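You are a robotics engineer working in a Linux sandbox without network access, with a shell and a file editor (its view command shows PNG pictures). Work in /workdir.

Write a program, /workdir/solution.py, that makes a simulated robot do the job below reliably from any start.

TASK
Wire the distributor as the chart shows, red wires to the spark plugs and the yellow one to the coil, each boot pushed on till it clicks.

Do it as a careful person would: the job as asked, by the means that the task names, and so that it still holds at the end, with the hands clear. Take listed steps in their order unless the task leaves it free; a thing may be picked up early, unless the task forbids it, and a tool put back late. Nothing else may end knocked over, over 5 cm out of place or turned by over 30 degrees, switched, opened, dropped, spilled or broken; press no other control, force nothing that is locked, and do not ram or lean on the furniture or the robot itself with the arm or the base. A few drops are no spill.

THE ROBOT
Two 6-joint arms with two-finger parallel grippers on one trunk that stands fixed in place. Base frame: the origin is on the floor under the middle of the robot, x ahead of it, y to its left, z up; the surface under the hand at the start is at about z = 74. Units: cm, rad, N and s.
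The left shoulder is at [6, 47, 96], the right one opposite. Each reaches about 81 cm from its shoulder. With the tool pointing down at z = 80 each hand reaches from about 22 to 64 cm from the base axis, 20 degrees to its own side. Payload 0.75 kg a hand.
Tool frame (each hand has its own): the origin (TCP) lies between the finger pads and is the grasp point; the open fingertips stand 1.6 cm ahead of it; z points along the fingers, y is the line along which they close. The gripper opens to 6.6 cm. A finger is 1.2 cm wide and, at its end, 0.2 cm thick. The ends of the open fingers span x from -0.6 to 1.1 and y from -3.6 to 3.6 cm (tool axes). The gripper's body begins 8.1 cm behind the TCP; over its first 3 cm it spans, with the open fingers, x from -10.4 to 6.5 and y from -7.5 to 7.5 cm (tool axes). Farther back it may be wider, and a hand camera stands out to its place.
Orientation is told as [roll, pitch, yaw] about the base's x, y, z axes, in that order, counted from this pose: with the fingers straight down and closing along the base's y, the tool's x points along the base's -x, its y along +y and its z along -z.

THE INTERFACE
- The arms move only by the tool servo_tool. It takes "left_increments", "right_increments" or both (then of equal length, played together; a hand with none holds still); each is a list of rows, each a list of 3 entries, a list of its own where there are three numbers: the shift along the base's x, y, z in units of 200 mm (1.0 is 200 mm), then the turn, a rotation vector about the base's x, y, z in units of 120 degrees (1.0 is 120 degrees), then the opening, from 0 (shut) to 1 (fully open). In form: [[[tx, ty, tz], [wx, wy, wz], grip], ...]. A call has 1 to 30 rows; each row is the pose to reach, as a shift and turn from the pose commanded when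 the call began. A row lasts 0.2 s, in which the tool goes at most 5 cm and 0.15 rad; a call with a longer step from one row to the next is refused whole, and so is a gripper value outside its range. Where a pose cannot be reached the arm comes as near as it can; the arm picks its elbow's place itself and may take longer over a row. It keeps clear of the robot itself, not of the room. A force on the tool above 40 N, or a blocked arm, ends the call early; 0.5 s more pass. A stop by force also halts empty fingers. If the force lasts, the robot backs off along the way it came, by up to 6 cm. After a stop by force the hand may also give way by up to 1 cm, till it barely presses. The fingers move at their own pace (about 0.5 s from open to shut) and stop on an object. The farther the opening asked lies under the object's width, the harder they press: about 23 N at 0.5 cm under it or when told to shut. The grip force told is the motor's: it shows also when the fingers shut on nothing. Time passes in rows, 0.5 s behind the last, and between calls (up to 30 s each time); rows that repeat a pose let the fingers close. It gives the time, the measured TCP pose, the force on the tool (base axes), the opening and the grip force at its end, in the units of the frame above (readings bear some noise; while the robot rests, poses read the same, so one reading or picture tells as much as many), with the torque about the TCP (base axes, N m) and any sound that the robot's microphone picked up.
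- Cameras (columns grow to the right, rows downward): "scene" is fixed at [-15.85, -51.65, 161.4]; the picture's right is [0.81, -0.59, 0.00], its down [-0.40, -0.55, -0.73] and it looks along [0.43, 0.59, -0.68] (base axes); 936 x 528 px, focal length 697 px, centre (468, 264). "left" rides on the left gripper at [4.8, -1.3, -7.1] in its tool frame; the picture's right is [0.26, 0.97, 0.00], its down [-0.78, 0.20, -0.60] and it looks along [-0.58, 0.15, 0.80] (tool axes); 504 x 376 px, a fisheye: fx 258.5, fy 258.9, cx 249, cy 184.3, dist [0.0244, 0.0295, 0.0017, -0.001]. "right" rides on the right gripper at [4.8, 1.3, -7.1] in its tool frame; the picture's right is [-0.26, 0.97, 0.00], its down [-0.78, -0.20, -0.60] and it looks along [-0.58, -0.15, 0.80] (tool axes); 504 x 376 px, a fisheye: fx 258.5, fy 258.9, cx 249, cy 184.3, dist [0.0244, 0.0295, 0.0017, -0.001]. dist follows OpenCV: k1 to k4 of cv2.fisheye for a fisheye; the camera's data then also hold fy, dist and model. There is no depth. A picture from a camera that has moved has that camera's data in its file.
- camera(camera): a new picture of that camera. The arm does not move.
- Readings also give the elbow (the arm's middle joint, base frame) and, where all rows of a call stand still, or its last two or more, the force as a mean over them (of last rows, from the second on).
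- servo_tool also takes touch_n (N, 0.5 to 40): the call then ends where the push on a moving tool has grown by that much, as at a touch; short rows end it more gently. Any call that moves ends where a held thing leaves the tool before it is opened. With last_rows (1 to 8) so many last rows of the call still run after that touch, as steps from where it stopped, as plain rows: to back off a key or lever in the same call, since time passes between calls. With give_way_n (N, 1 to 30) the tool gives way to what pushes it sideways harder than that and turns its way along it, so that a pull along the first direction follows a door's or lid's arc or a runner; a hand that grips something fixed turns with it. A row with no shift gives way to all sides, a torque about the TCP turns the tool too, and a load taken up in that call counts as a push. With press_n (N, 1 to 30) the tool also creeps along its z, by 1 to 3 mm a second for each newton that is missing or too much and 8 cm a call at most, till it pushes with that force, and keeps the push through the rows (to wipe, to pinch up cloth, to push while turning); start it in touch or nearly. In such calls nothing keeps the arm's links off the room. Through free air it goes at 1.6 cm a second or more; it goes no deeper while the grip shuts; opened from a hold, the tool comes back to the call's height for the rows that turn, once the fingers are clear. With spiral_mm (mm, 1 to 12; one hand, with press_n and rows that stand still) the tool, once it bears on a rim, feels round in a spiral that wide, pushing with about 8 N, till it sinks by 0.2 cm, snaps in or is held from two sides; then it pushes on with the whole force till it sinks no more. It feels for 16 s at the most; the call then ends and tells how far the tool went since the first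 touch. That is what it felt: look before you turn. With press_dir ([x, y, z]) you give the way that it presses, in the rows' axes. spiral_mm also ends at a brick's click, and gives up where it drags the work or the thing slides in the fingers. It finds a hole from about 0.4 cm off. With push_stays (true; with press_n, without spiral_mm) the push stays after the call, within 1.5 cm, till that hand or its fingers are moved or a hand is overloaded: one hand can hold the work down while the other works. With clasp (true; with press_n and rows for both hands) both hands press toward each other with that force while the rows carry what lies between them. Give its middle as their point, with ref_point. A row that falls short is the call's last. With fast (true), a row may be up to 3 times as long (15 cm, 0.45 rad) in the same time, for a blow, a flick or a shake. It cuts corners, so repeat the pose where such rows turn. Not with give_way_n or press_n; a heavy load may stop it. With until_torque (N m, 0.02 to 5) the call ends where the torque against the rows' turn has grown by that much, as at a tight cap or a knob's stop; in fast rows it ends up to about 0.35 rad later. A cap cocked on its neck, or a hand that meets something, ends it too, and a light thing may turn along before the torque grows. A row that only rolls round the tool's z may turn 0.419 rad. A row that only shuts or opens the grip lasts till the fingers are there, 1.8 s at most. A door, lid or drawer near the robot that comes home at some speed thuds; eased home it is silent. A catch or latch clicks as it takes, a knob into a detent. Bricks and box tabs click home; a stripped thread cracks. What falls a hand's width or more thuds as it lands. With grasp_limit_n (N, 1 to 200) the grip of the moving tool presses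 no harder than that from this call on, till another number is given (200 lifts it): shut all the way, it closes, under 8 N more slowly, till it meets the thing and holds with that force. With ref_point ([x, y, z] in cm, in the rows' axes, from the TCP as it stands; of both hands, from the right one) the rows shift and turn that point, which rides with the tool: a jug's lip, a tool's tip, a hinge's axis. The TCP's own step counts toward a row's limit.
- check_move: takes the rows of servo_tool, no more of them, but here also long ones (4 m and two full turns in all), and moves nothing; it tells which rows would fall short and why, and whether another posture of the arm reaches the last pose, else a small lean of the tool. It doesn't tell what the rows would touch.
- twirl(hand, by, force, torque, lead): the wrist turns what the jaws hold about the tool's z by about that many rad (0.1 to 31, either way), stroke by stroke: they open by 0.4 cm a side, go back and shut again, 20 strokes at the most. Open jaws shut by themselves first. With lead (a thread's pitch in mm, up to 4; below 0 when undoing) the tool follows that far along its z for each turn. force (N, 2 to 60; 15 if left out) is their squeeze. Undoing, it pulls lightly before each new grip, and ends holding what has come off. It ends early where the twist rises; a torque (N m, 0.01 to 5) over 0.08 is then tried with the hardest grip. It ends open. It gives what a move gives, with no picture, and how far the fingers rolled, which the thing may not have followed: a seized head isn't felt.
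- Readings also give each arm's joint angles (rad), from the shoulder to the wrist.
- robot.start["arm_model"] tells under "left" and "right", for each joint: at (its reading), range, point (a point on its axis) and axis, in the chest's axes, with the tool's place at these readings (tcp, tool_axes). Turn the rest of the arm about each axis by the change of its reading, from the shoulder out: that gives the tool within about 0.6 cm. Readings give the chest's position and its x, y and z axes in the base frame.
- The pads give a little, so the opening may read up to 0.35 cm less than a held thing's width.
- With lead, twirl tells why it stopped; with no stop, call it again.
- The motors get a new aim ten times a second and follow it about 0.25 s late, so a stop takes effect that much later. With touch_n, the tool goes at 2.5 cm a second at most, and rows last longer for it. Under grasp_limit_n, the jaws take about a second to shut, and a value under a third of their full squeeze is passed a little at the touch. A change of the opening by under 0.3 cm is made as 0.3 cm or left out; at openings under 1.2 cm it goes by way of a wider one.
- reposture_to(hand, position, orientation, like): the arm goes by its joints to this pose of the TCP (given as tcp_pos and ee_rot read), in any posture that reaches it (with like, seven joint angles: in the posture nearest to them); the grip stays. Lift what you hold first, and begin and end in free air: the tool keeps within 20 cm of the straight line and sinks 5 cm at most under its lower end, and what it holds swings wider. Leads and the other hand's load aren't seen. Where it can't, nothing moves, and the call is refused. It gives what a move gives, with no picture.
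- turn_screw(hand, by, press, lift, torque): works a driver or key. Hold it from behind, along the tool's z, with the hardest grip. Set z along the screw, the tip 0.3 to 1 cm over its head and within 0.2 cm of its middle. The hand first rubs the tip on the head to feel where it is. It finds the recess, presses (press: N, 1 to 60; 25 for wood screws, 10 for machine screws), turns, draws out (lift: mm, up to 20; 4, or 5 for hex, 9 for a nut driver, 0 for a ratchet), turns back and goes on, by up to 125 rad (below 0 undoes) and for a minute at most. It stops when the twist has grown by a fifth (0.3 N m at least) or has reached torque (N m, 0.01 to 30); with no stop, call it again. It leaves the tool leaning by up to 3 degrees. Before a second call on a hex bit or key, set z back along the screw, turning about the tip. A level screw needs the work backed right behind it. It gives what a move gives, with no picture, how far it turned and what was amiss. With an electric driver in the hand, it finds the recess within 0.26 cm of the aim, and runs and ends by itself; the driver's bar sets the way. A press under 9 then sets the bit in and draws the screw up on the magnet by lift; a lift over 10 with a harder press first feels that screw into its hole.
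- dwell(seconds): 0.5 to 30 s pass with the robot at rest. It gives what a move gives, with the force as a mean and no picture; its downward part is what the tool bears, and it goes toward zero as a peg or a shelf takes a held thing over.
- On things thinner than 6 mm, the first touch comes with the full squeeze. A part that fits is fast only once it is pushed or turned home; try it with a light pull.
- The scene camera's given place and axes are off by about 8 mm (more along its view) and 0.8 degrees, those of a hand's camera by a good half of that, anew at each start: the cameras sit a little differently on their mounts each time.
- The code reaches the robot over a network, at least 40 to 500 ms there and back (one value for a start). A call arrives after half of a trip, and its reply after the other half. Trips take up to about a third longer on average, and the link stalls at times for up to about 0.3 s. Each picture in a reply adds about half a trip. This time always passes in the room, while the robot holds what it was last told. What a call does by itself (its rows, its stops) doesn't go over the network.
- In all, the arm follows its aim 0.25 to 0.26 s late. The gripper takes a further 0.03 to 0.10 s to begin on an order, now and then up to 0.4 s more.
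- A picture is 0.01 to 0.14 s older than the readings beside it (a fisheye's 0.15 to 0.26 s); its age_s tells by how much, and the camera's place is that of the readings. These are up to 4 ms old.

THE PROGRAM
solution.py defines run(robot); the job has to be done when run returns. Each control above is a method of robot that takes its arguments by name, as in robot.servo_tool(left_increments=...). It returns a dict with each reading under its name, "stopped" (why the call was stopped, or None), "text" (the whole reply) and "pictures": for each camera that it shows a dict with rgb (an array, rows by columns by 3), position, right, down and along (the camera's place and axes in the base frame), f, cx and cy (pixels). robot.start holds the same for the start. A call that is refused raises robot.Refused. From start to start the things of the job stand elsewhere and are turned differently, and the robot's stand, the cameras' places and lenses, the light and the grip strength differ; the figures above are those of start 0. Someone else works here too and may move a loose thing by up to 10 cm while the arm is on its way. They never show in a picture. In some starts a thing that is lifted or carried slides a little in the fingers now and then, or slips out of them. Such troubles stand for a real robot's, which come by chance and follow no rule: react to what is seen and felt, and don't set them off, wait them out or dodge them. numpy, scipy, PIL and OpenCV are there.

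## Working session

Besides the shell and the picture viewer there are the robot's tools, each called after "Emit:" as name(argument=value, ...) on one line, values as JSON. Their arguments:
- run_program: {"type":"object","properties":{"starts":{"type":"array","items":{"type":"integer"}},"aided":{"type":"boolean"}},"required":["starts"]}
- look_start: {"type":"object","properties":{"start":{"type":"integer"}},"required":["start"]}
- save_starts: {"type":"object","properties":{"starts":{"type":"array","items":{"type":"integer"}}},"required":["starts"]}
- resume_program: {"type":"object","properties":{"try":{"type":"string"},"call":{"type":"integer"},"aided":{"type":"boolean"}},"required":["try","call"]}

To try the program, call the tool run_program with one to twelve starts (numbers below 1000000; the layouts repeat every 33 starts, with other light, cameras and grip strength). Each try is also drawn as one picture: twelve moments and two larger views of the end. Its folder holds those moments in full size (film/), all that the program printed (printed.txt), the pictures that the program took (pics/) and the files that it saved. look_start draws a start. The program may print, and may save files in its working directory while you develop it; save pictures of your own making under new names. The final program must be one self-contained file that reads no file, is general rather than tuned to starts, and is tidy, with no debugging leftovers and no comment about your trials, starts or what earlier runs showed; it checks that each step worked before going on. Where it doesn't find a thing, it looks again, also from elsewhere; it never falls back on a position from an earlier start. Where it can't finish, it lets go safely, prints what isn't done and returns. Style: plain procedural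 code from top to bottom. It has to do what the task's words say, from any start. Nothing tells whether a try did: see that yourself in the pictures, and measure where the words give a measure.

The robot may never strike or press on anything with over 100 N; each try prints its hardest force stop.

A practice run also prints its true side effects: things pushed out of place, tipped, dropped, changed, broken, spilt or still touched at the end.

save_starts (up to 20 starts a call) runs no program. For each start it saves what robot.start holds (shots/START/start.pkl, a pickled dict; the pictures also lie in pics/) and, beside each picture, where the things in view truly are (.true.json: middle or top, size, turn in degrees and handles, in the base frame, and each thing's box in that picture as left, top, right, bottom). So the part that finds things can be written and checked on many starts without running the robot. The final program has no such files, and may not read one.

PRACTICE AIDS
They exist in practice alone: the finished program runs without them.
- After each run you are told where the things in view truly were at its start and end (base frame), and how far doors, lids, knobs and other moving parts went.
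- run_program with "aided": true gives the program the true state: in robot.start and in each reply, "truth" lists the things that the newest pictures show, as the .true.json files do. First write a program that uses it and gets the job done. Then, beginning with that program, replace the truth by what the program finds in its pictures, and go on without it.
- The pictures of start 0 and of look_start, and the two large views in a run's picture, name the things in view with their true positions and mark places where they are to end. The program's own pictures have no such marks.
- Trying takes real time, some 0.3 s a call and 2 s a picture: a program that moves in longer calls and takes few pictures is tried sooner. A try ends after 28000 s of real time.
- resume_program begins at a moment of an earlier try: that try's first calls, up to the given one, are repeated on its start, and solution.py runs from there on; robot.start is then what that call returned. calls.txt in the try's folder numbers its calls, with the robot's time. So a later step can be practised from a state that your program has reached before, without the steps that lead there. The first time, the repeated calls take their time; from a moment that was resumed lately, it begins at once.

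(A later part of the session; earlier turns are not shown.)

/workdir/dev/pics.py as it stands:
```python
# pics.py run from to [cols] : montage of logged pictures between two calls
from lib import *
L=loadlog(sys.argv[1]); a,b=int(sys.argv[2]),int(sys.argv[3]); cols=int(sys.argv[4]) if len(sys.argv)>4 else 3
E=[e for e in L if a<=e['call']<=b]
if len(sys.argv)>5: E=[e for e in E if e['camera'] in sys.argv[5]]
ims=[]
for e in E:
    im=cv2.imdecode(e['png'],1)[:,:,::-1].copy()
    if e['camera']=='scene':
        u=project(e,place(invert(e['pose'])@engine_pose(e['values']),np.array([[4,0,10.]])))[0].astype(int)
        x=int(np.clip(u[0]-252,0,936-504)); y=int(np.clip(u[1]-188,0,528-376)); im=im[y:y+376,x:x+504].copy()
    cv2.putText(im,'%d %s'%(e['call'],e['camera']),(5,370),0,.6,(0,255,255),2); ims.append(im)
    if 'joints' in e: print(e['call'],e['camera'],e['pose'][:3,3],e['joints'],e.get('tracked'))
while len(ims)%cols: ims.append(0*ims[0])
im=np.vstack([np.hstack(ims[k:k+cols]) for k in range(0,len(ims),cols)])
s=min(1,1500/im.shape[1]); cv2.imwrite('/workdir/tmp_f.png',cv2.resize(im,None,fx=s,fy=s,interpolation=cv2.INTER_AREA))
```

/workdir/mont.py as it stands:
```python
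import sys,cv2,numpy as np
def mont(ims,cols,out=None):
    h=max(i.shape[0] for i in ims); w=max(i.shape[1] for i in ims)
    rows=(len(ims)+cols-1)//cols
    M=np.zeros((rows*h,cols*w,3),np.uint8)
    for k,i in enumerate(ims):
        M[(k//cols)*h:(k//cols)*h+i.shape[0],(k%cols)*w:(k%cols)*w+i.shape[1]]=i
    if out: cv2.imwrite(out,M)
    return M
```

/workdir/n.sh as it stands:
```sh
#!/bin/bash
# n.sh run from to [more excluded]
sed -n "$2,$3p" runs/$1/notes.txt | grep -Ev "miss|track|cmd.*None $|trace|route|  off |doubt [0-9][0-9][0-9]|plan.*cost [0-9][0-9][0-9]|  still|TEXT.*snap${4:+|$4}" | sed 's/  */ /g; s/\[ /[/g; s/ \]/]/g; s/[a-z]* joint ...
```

```bash
cd /workdir/dev && python pics.py 025_start27 308 340 4 >/dev/null
```

```text
(no output)
```

View /workdir/tmp_f.png

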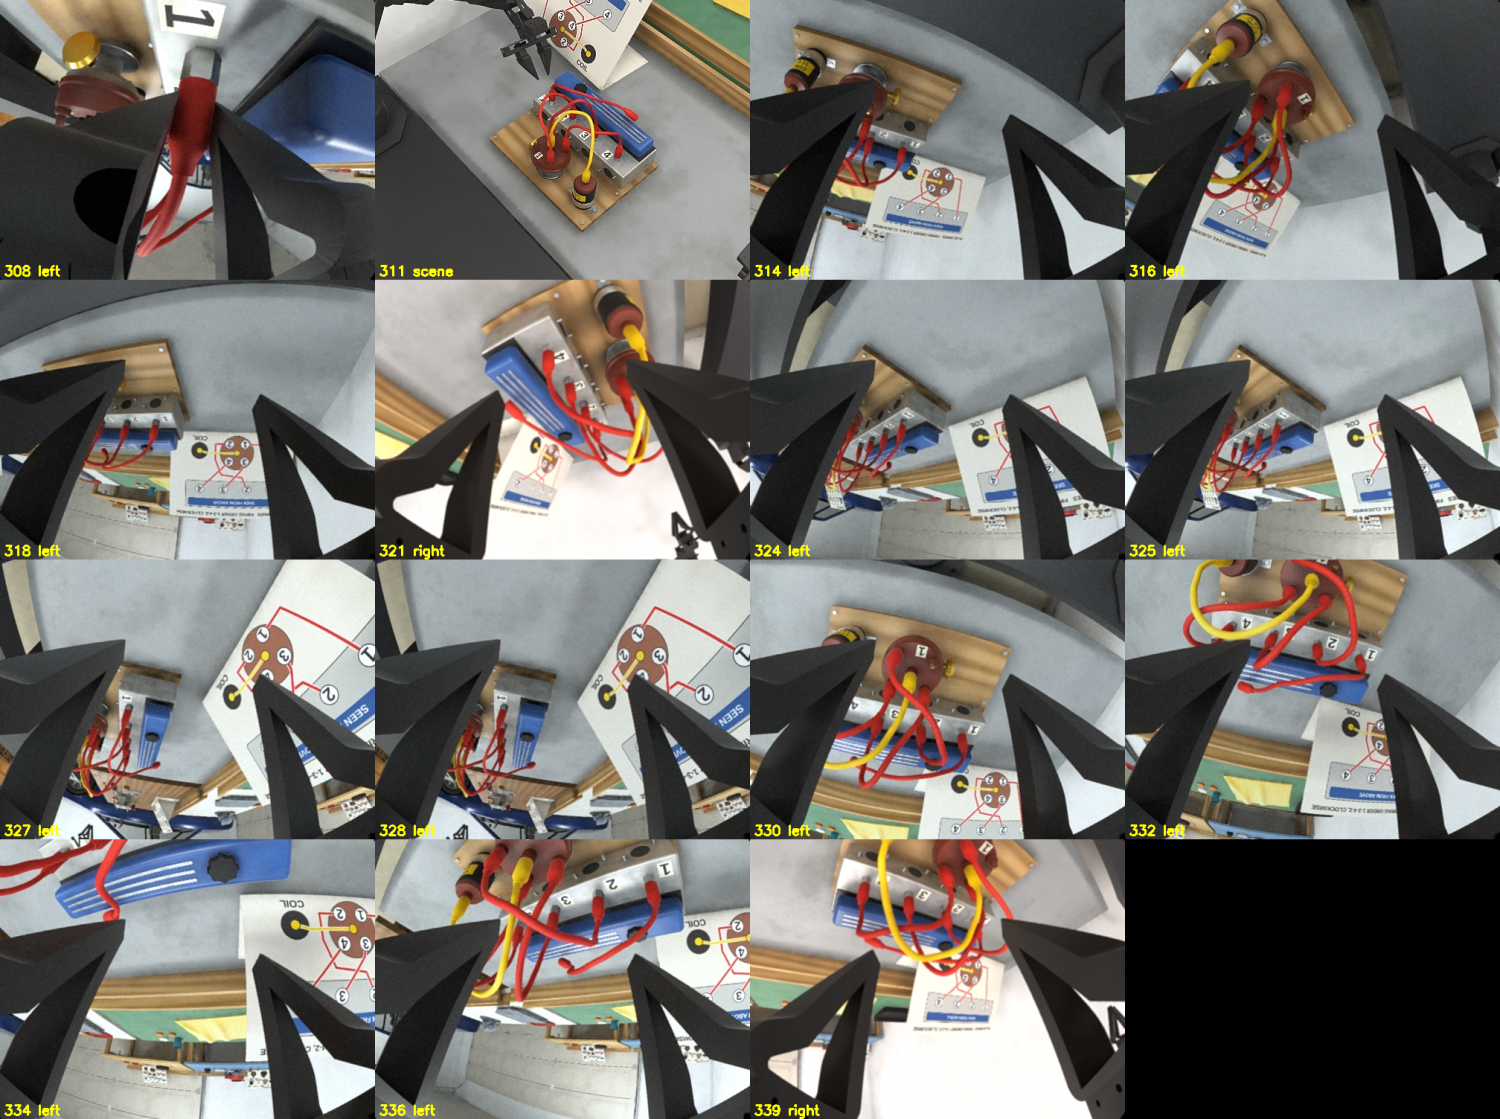

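```bash
cd /workdir/dev && python pics.py 025_start27 372 392 4 >/dev/null && cp ../tmp_f.png /tmp/a.png && python pics.py 025_start27 452 492 4 >/dev/null && cp ../tmp_f.png /tmp/b.png
```

```text
(no output)
```

View /tmp/a.png

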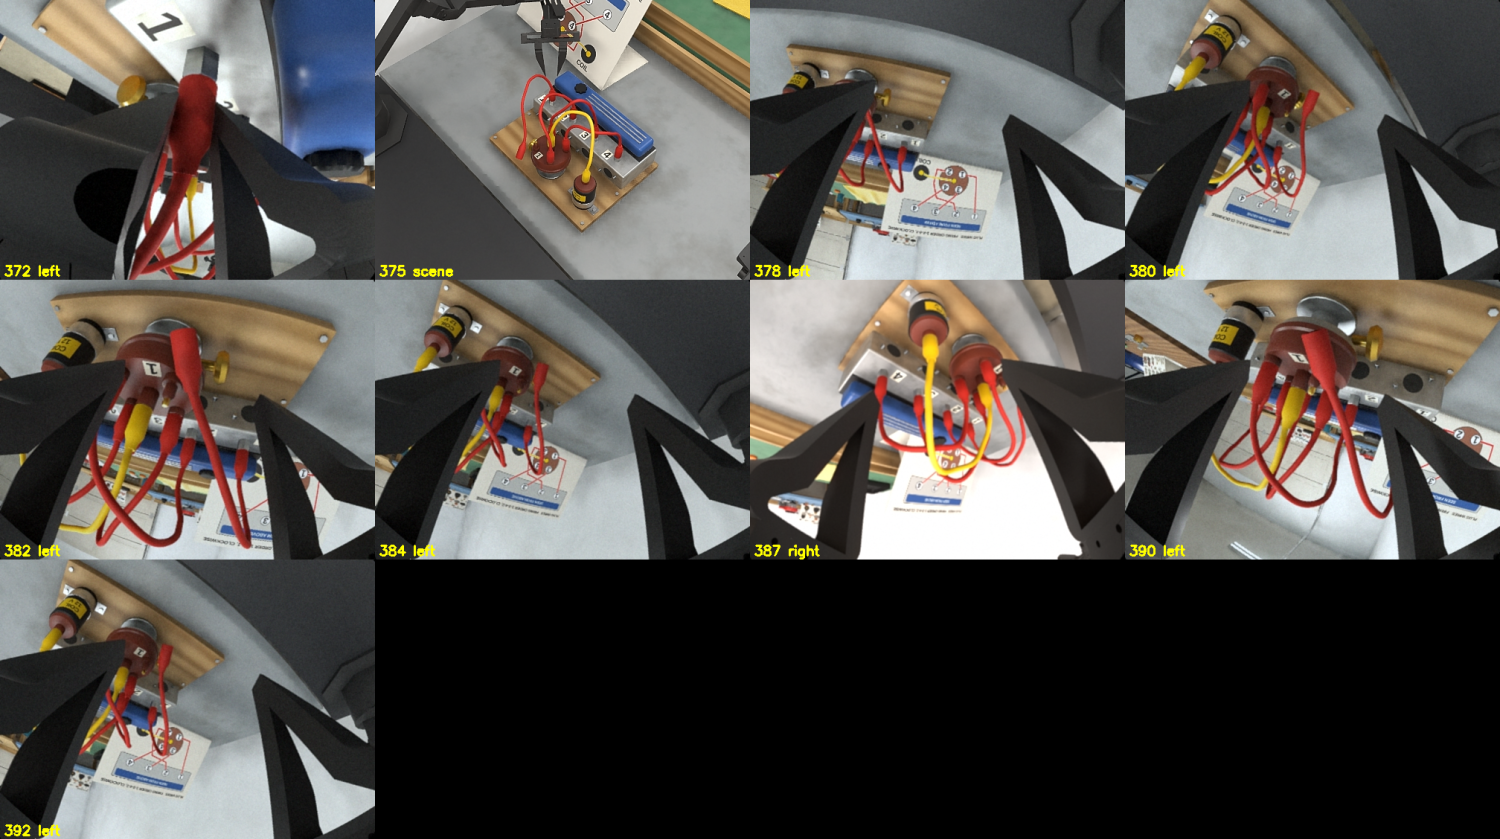

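View /tmp/b.png

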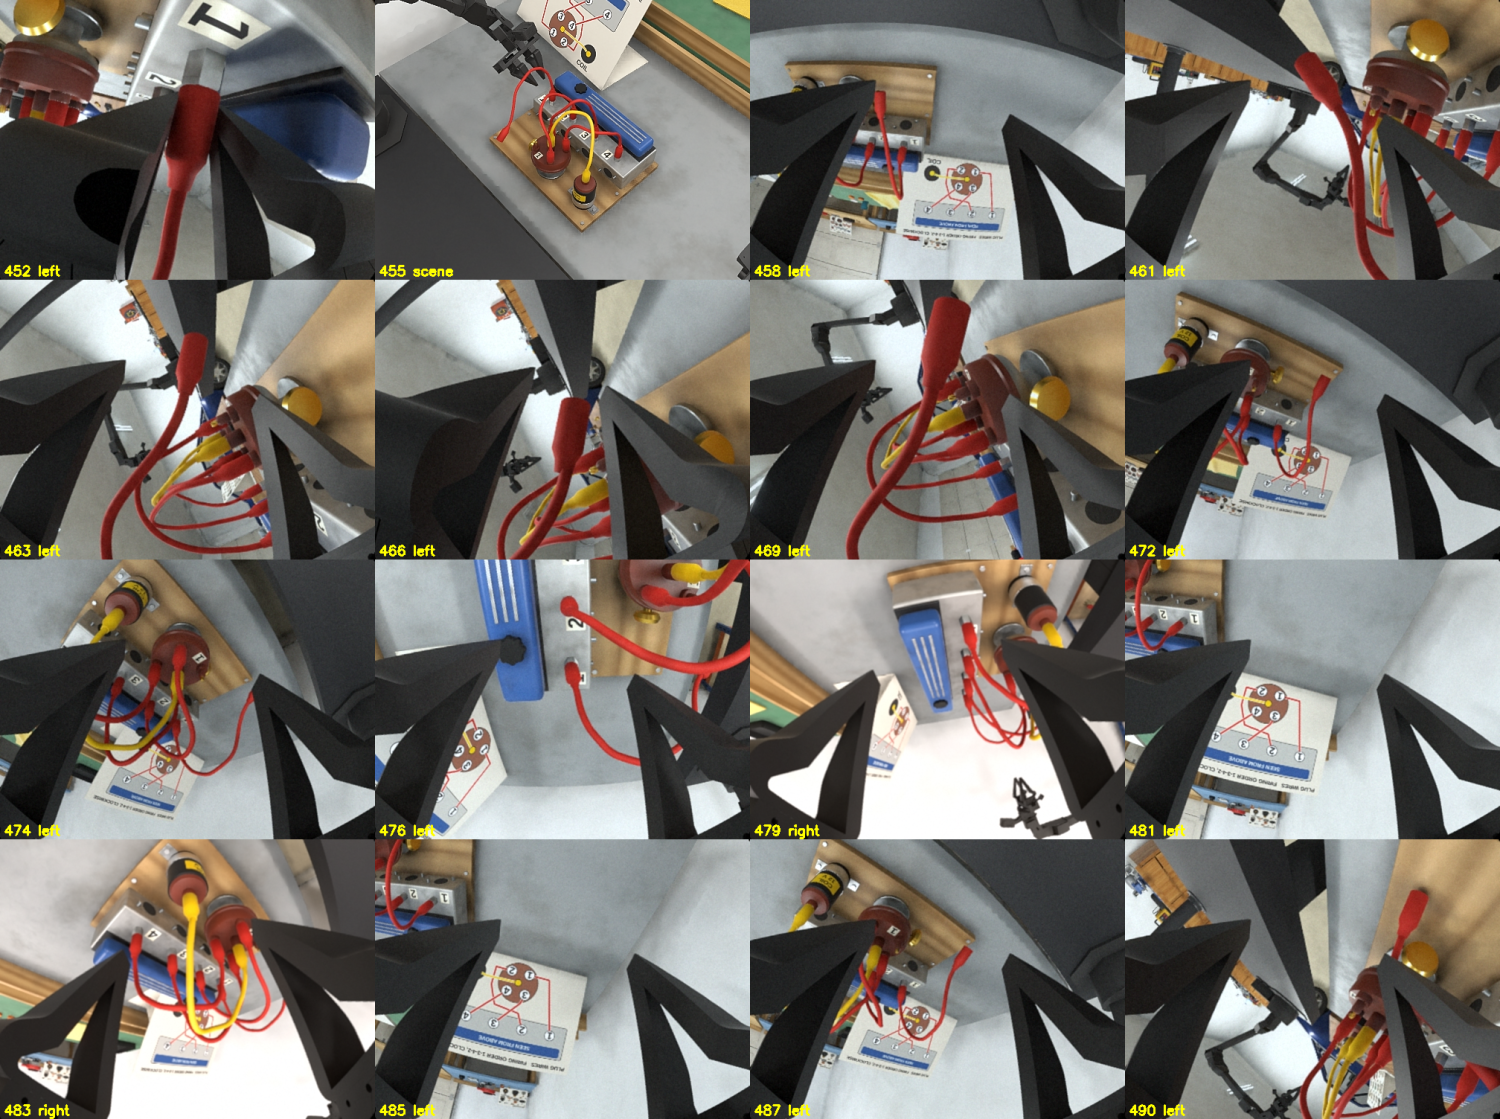

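```bash
cd /workdir && grep -n "rehang" runs/025_start27/notes.txt; awk '/step rehang.*call 490/,/call 498/' runs/025_start27/notes.txt | cut -c1-220;  awk '/step rehang.*call 528/,/call 539/' runs/025_start27/notes.txt | cut -c1-220; cd dev;  python pics.py 025_start27 491 545 4 >/dev/null
```

```text
852:=== step rehang ['plug 1'] call 339
1043:=== step rehang ['plug 1'] call 419
1216:=== step rehang ['plug 1'] call 490
1304:=== step rehang ['plug 1'] call 528
=== step rehang ['plug 1'] call 490
  plan left cost 6.8
  route [0 4 1] cost 40 cable lack 0.7
  cmd left 17 t 1146.9 F [2.3, 0.2, 6.6] w 6.58 None 
   miss [ 0.09 -0.06  0.2 ] mrad [ 2. -1. -5. -1.  7.  5.] moved [  22. -231.  214. -282. -918. -200.] at [-0.28  0.17  2.08 -1.01  0.55  1.52]
  cmd left 2 t 1148.4 F [3.4, 0.4, 7.2] w 3.38 None 
track left blur 3.0 [368] [746] chi2 0.1
  cmd left 3 t 1150.4 F [-1.4, 2.8, 4.6] w 3.38 None 
   miss [ 0.07  0.17 -0.04] mrad [  2.  -0.  -0.  10.  -3. -17.] moved [-3.  0.  2.  1.  4. -3.] at [-0.28  0.17  2.08 -1.01  0.55  1.52]
track left blur 1.2 [373] [752] chi2 0.1
  cmd left 6 t 1153.2 F [-8.0, 8.7, 6.7] w 3.41 None 
   miss [0.39 0.45 0.24] mrad [11. -4. -2.  0. -2. -1.] moved [-39.  89. -35. -85. -49.  76.] at [-0.32  0.25  2.05 -1.09  0.5   1.58]
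  cmd left 2 t 1154.7 F [-8.6, 6.3, 5.2] w 2.94 None 
  cmd left 9 t 1157.3 F [12.1, -4.0, -4.7] w 2.91 None 
   miss [-0.23 -0.41 -0.25] mrad [-12.   5.  -1.   7.   1. -11.] moved [  76. -175.   62.  144.  113. -114.] at [-0.24  0.08  2.11 -0.94  0.61  1.47]
=== step ['tower 1'] call 498
=== step rehang ['plug 1'] call 528
  plan left cost 10.6
  route [0 0 1] cost 62 cable lack 0.0
  cmd right 20 t 1251.4 F [9.8, 1.1, 5.6] w 6.58 None 
   miss [-0.16  0.03  0.1 ] mrad [-2. -7.  3.  3.  1. -3.] moved [-1099.  -708.   651.   161.   335.  -345.] at [-0.01 -0.43  1.94  0.02  1.4   0.02]
  route [0 0 1] cost 59 cable lack 0.1
  cmd left 26 t 1257.5 F [1.3, 0.6, 5.1] w 6.6 None 
   miss [ 0.01 -0.   -0.  ] mrad [ 1.  2. -0. -2.  4.  2.] moved [  -93.   808.   224. -1637.  -490.  2453.] at [-0.08  0.37  2.16 -1.68  0.93  2.46]
  cmd left 2 t 1259.0 F [2.0, -0.2, 2.8] w 3.41 None 
track left blur 3.4 [339] [769] chi2 0.7
  cmd left 2 t 1261.0 F [5.8, 0.4, -3.9] w 3.41 None 
   miss [-0.09  0.02 -0.17] mrad [ 1.  2. -1. 10. -1. -9.] moved [-0. -1.  1.  1. -2. -3.] at [-0.08  0.37  2.17 -1.68  0.93  2.46]
track left blur 1.2 [335] [776] chi2 0.0
  cmd left 6 t 1263.7 F [-10.7, 5.6, 5.5] w 3.41 None 
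   miss [0.17 0.35 0.07] mrad [ 8. -2.  4. -8. -0.  6.] moved [-70.  61. -47. -82. -36.  33.] at [-0.14  0.43  2.12 -1.75  0.9   2.49]
track left blur 2.7 [311] [762] chi2 0.1
  cmd left 7 t 1266.6 F [-11.6, 5.9, 8.5] w 3.41 None 
   miss [0.32 0.22 0.55] mrad [  6. -10.  -0.  -7.   1.   9.] moved [-72.  68. -62. -57. -33.  12.] at [-0.21  0.5   2.06 -1.82  0.86  2.5 ]
  cmd left 2 t 1268.1 F [-9.0, 5.2, 8.0] w 2.94 None 
  cmd left 9 t 1270.8 F [11.8, -2.8, -7.9] w 2.91 None 
   miss [-0.23 -0.32 -0.36] mrad [-9.  7.  2. -1. -4.  3.] moved [ 134. -128.  107.  135.   72.  -40.] at [-0.07  0.36  2.16 -1.68  0.94  2.47]
=== step ['tower 1'] call 539
```

View /workdir/tmp_f.png

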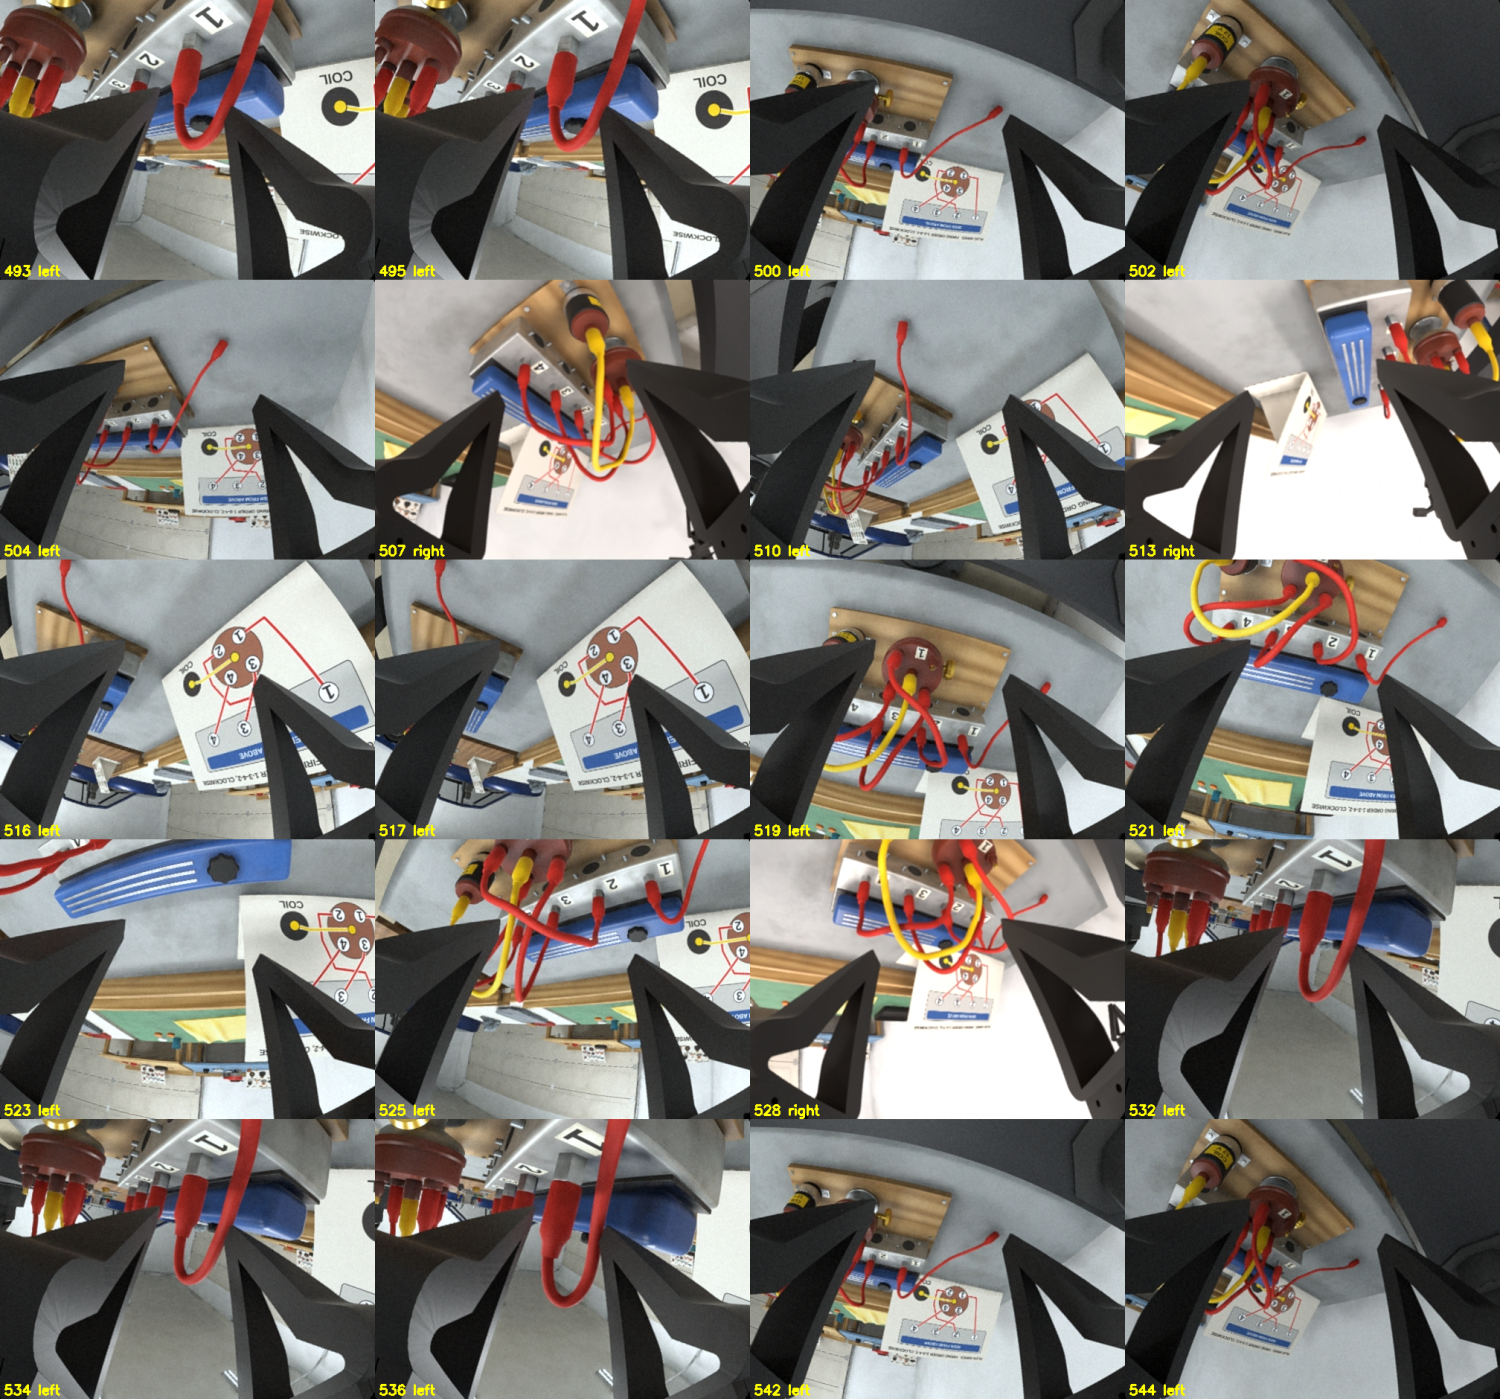

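```bash
cd /workdir && awk '/call 498/,/call 528/' runs/025_start27/notes.txt | grep option | cut -c1-200; echo; echo == 19; W=200 ./n.sh 025_start19 455 760 "push" | head -90
```

```text
  option [37.18 40.83 74.78  0.96 -0.27  0.02] doubt 114.5 fit 1.00 bow [-0.25 -0.98 -0.32] TRUE [36.2, 40.0, 76.0] y167 t49
  option [35.92 40.08 76.12  0.74 -0.67  0.03] doubt 108.9 fit 0.99 bow [ 0.68  0.76 -0.32] TRUE [36.2, 40.0, 76.0] y167 t49
  option [51.65 22.22 86.25  0.39 -0.89  0.23] doubt 23.8 fit 0.69 bow [-0. -0. -1.] TRUE [47.7, 22.0, 85.5] y-146 t1
  option [35.98 40.4  76.73  0.35 -0.91 -0.21] doubt 107.5 fit 0.84 bow [ 0.86  0.36 -0.32] TRUE [36.2, 40.0, 76.0] y167 t49
  option [34.37 37.74 72.62  0.19 -0.93  0.31] doubt 119.9 fit 0.95 bow [ 1.1   0.04 -0.32] TRUE [36.2, 40.0, 76.0] y167 t49
  option [34.4  37.74 72.65  0.18 -0.94  0.3 ] doubt 119.8 fit 0.98 bow [ 1.1   0.04 -0.32] TRUE [36.2, 40.0, 76.0] y167 t49
  option [ 45.04 -11.08  83.63   0.4    0.9   -0.19] doubt 44.9 fit 0.65 bow [-0. -0. -1.] TRUE [47.8, -2.0, 85.5] y174 t3
  option [ 45.62 -11.55  81.2    0.25   0.94  -0.24] doubt 59.8 fit 0.53 bow [-0. -0. -1.] TRUE [47.8, -2.0, 85.5] y174 t3

== 19
=== step ['centre tower'] call 183
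 option [27.76 19.05 80.17 0.16 -0.4 0.9] doubt 0.0 fit 0.98  TRUE [27.3, 19.5, 80.8] y-73 t27
 plan left [27.76 19.05 80.17 0.16 -0.4 0.9] cost 3.5 slant 40 depth 0.7 roll 340 gap 1.56
 again [27.82 19.51 80.87 0.15 -0.43 0.88] surprise 0.4 fit 0.91 lying 392.5 TRUE [27.3, 19.5, 80.8] y-73 t27
 plan left [27.82 19.51 80.87 0.15 -0.43 0.88] cost 2.9 slant 40 depth 0.3 roll 330 gap 1.15
 again [27.81 19.52 80.79 0.13 -0.42 0.89] surprise 0.3 fit 0.76 lying 548.2 TRUE [27.3, 19.5, 80.8] y-73 t27
 held mouth [1.05 -0.12 1.] axis [-0.4 -0.03 -0.92] fit 0.80 w 1.60 world [27.18 19.66 81.25 -0.09 -0.28 0.96] TRUE [27.2, 19.4, 80.8] y-67 t27
 seat centre tower spin 350 cost 9.1 [-0.98 0.42 1.53 0.35 1.16 -1.59] cable 2.6
 held mouth [1.05 -0.08 1.01] axis [-0.4 -0.06 -0.92] fit 0.88 w 1.60 world [36.79 9.91 92.26 0.02 -0.03 1.] TRUE [36.9, 10.4, 91.8] y-7 t16
 over [-0.16 0.11 4.19] lean [0.01 -0.03]
 held mouth [1.06 -0.07 1.02] axis [-0.4 -0.07 -0.91] fit 0.77 w 1.60 world [36.91 9.72 90.72 0. -0.01 1.] TRUE [37.0, 10.2, 90.3] y-7 t16
 over [-0.03 -0.14 2.63] lean [0. -0.01]
 held mouth [1.07 -0.07 1.] axis [-0.4 -0.07 -0.91] fit 0.88 w 1.57 world [36.93 9.78 89.56 0. 0. 1.] TRUE [37.0, 10.3, 89.1] y-6 t15
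 over [-0. -0.07 1.48] lean [-0. 0.]
 held mouth [1.04 -0.06 0.99] axis [-0.4 -0.06 -0.92] fit 0.63 w 1.57 world [36.77 9.77 88.61 -0.02 0.01 1.] TRUE [36.7, 10.2, 88.3] y-3 t9
 stuck [-0.15 -0.1 0.53] bias [-0.1 -0.07 0.]
 seat centre tower spin 350 cost 7.5 [-0.98 0.41 1.56 0.36 1.12 -1.61] cable 2.6
 held mouth [1.03 -0.08 1.02] axis [-0.38 -0.03 -0.92] fit 0.87 w 1.57 world [36.88 9.91 91.93 -0.03 0.03 1.] TRUE [36.8, 10.3, 91.6] y-2 t8
 over [0.11 0.07 3.81] lean [-0.03 0.03]
 held mouth [1.03 -0.07 1.02] axis [-0.38 -0.04 -0.92] fit 0.75 w 1.57 world [36.91 9.79 90.69 0.01 -0.01 1.] TRUE [36.8, 10.2, 90.4] y-2 t9
 over [0.05 0.05 2.57] lean [0.01 -0.01]
 held mouth [1.04 -0.08 1.01] axis [-0.38 -0.02 -0.92] fit 0.81 w 1.57 world [36.8 9.8 89.43 -0.01 0.01 1.] TRUE [36.7, 10.2, 89.1] y-2 t8
 over [-0. 0.01 1.36] lean [-0.01 0.01]
 held mouth [1.05 -0.08 1.01] axis [-0.39 -0.02 -0.92] fit 0.81 w 1.57 world [36.78 9.71 88.57 -0. -0. 1.] TRUE [36.7, 10.1, 88.3] y-2 t8
 stuck [-0.07 -0.05 0.49] bias [-0.15 -0.11 0.]
 seat centre tower spin 350 cost 9.9 [-0.97 0.43 1.51 0.33 1.18 -1.57] cable 2.6
 held mouth [1.05 -0.08 1.01] axis [-0.38 -0.02 -0.92] fit 0.84 w 1.57 world [36.73 9.8 92.09 -0. 0. 1.] TRUE [36.6, 10.2, 91.8] y-2 t7
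 over [-0.08 0.07 3.96] lean [-0. 0.]
 held mouth [1.05 -0.08 1.02] axis [-0.39 -0.03 -0.92] fit 0.73 w 1.57 world [36.79 9.69 90.6 0.01 -0.01 1.] TRUE [36.7, 10.1, 90.3] y-2 t7
 over [-0.01 -0.02 2.53] lean [0. -0.01]
 held mouth [1.04 -0.07 1.03] axis [-0.38 -0.03 -0.92] fit 0.80 w 1.57 world [36.89 9.67 89.39 0. 0. 1.] TRUE [36.8, 10.1, 89.1] y-2 t7
 over [0.08 -0.05 1.31] lean [-0. 0.]
 held mouth [1.04 -0.08 1.03] axis [-0.38 -0.02 -0.92] fit 0.79 w 1.57 world [36.77 9.73 88.56 -0.01 0. 1.] TRUE [36.6, 10.1, 88.3] y-2 t6
 stuck [-0.01 -0.01 0.45] bias [-0.16 -0.11 0.]
=== result centre tower False 
=== step ['centre tower'] call 249
 option [19.34 10.52 82.08 0.28 -0.09 0.96] doubt 1.3 fit 0.84  TRUE [18.9, 9.9, 81.4] y8 t20
 option [19.33 10.25 81.34 0.25 -0.22 0.94] doubt 0.0 fit 0.98  TRUE [18.9, 9.9, 81.4] y8 t20
 option [28.8 -0.13 84.89 0.55 -0.49 0.68] doubt 18.1 fit 0.67  TRUE [36.0, -2.5, 87.9] y119 t2
 plan left [28.8 -0.13 84.89 0.55 -0.49 0.68] cost 6.9 slant 55 depth 0.3 roll 330 gap 4.02
 plan right [28.8 -0.13 84.89 0.55 -0.49 0.68] cost 4.2 slant 47 depth 1.0 roll 240 gap 0.99
 moved? [] TRUE [36.0, -2.5, 87.9] y119 t2
=== step ['centre tower'] call 268
 option [28.23 10.39 102.36 0.69 0.67 -0.25] doubt 27.9 fit 0.64  TRUE [39.1, 12.7, 86.9] y89 t2
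 option [20.03 8.35 78.75 -0.26 0.83 0.49] doubt 43.6 fit 0.53  TRUE [18.9, 9.9, 81.4] y8 t20
 option [20.03 11.69 82.4 0.27 0.96 0.11] doubt 15.2 fit 0.78  TRUE [18.9, 9.9, 81.4] y8 t20
 plan left [20.03 11.69 82.4 0.27 0.96 0.11] cost 40.3 slant 40 depth 0.7 roll 300 gap 0.02
 option [25.69 14.48 86.38 0.53 0.14 0.83] doubt 22.6 fit 0.67  TRUE [18.9, 9.9, 81.4] y8 t20
 plan left [25.69 14.48 86.38 0.53 0.14 0.83] cost 2.0 slant 47 depth 0.3 roll 320 gap 4.06
 plan right [25.69 14.48 86.38 0.53 0.14 0.83] cost 2.1 slant 47 depth 0.3 roll 310 gap 2.91
 plan left [25.69 14.48 86.38 0.53 0.14 0.83] cost 2.0 slant 47 depth 0.3 roll 320 gap 4.06
 moved? [] TRUE [19.9, 9.5, 79.1] y2 t15
=== step rehang ['coil'] call 292
 plan right cost 8.7
```

```bash
cd /workdir/dev;  python pics.py 025_start19 186 215 3 >/dev/null; cat lib.py | head -80; ls
```

```text
import sys,os,glob,pickle,json,time,types
import numpy as np
np.set_printoptions(precision=2,suppress=True,linewidth=190)
sys.path.insert(0,'/workdir')
from mont import mont
QUIET=[False]
def note(*a):
    if not QUIET[0]: print(*a)
def record(*a): pass
for f in sorted(glob.glob('/workdir/src/p[0-9].py')): exec(compile(open(f).read(),f,'exec'))
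def loadlog(run): return pickle.load(open(glob.glob(f'/workdir/runs/{run}*/log.pkl')[0],'rb'))
def runs(run): return sorted(glob.glob(f'/workdir/runs/{run}*/log.pkl'),key=lambda f:int(f.split('start')[-1].split('/')[0].split('_')[0]))
def load(f): return pickle.load(open(f,'rb'))
def V(e): return view_of(jobof(e),e['camera'],e|{'rgb':cv2.imdecode(e['png'],1)})
def jobof(e):
    job={'values':e['values'].copy(),'doubt':e['doubt'].astype(float),'seated':e['seated'],'failed':[],'shunned':[],'lost':[]}
    for h in HANDS: job[h]={'shoulder':e['shoulder'][h],'mount':e['mount'][h],'width':e['width'][h],'joints':e.get('joints'),'seen at':e.get('joints')}
    return job
def startof(s): return pickle.load(open(f'/workdir/shots/{s}/start.pkl','rb'))
def fake(s): return new_job(types.SimpleNamespace(start=startof(s)))
def dots(view,uv,s=2,col=(0,255,0),crop=None,g=.8,im=None):
    if im is None: im=np.uint8(255*(cv2.resize(view['rgb'][:,:,::-1],None,fx=s,fy=s,interpolation=cv2.INTER_CUBIC)/255.)**g)
    for u in uv:
        if np.abs(u).max()<5000: cv2.circle(im,(int(((u[0]+.5)*s-.5)*16),int(((u[1]+.5)*s-.5)*16)),14,col,-1,cv2.LINE_AA,4)
    return im[max(0,crop[1])*s:crop[3]*s,max(0,crop[0])*s:crop[2]*s] if crop else im
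def trueboots(truth):
    T=truth['things'] if isinstance(truth,dict) else truth
    return [t for t in T if 'boot' in t['name']]
def true_near(p): return ''
CALLS=[0]
ba.pkl
ba.py
base.py
cal0.pkl
camlib.py
d.py
e1.py
e2.py
e3.py
e4.py
e5.py
e6.py
e7.py
e8.py
f1.py
f2.py
fitdims.py
hooks.py
kin.py
lay.pkl
lib.py
model.py
ov.py
par.json
pics.py
plot.py
resume.py
rt0.pkl
t1.py
t10.py
t11.py
t12.py
t13.py
t14.py
t15.py
t16.py
t17.py
t2.py
t20.py
t21.py
t21b.py
t22.py
t23.py
t24.py
t25.py
t26.py
t27.py
t28.py
t29.py
t3.py
t30.py
t31.py
t32.py
t33.py
t34.py
t35.py
t4.py
t5.py
t6.py
t7.py
t8.py
t9.py
v0.pkl
views.pkl
x18.py
x21.py
x_fric.py
x_probe.py
```

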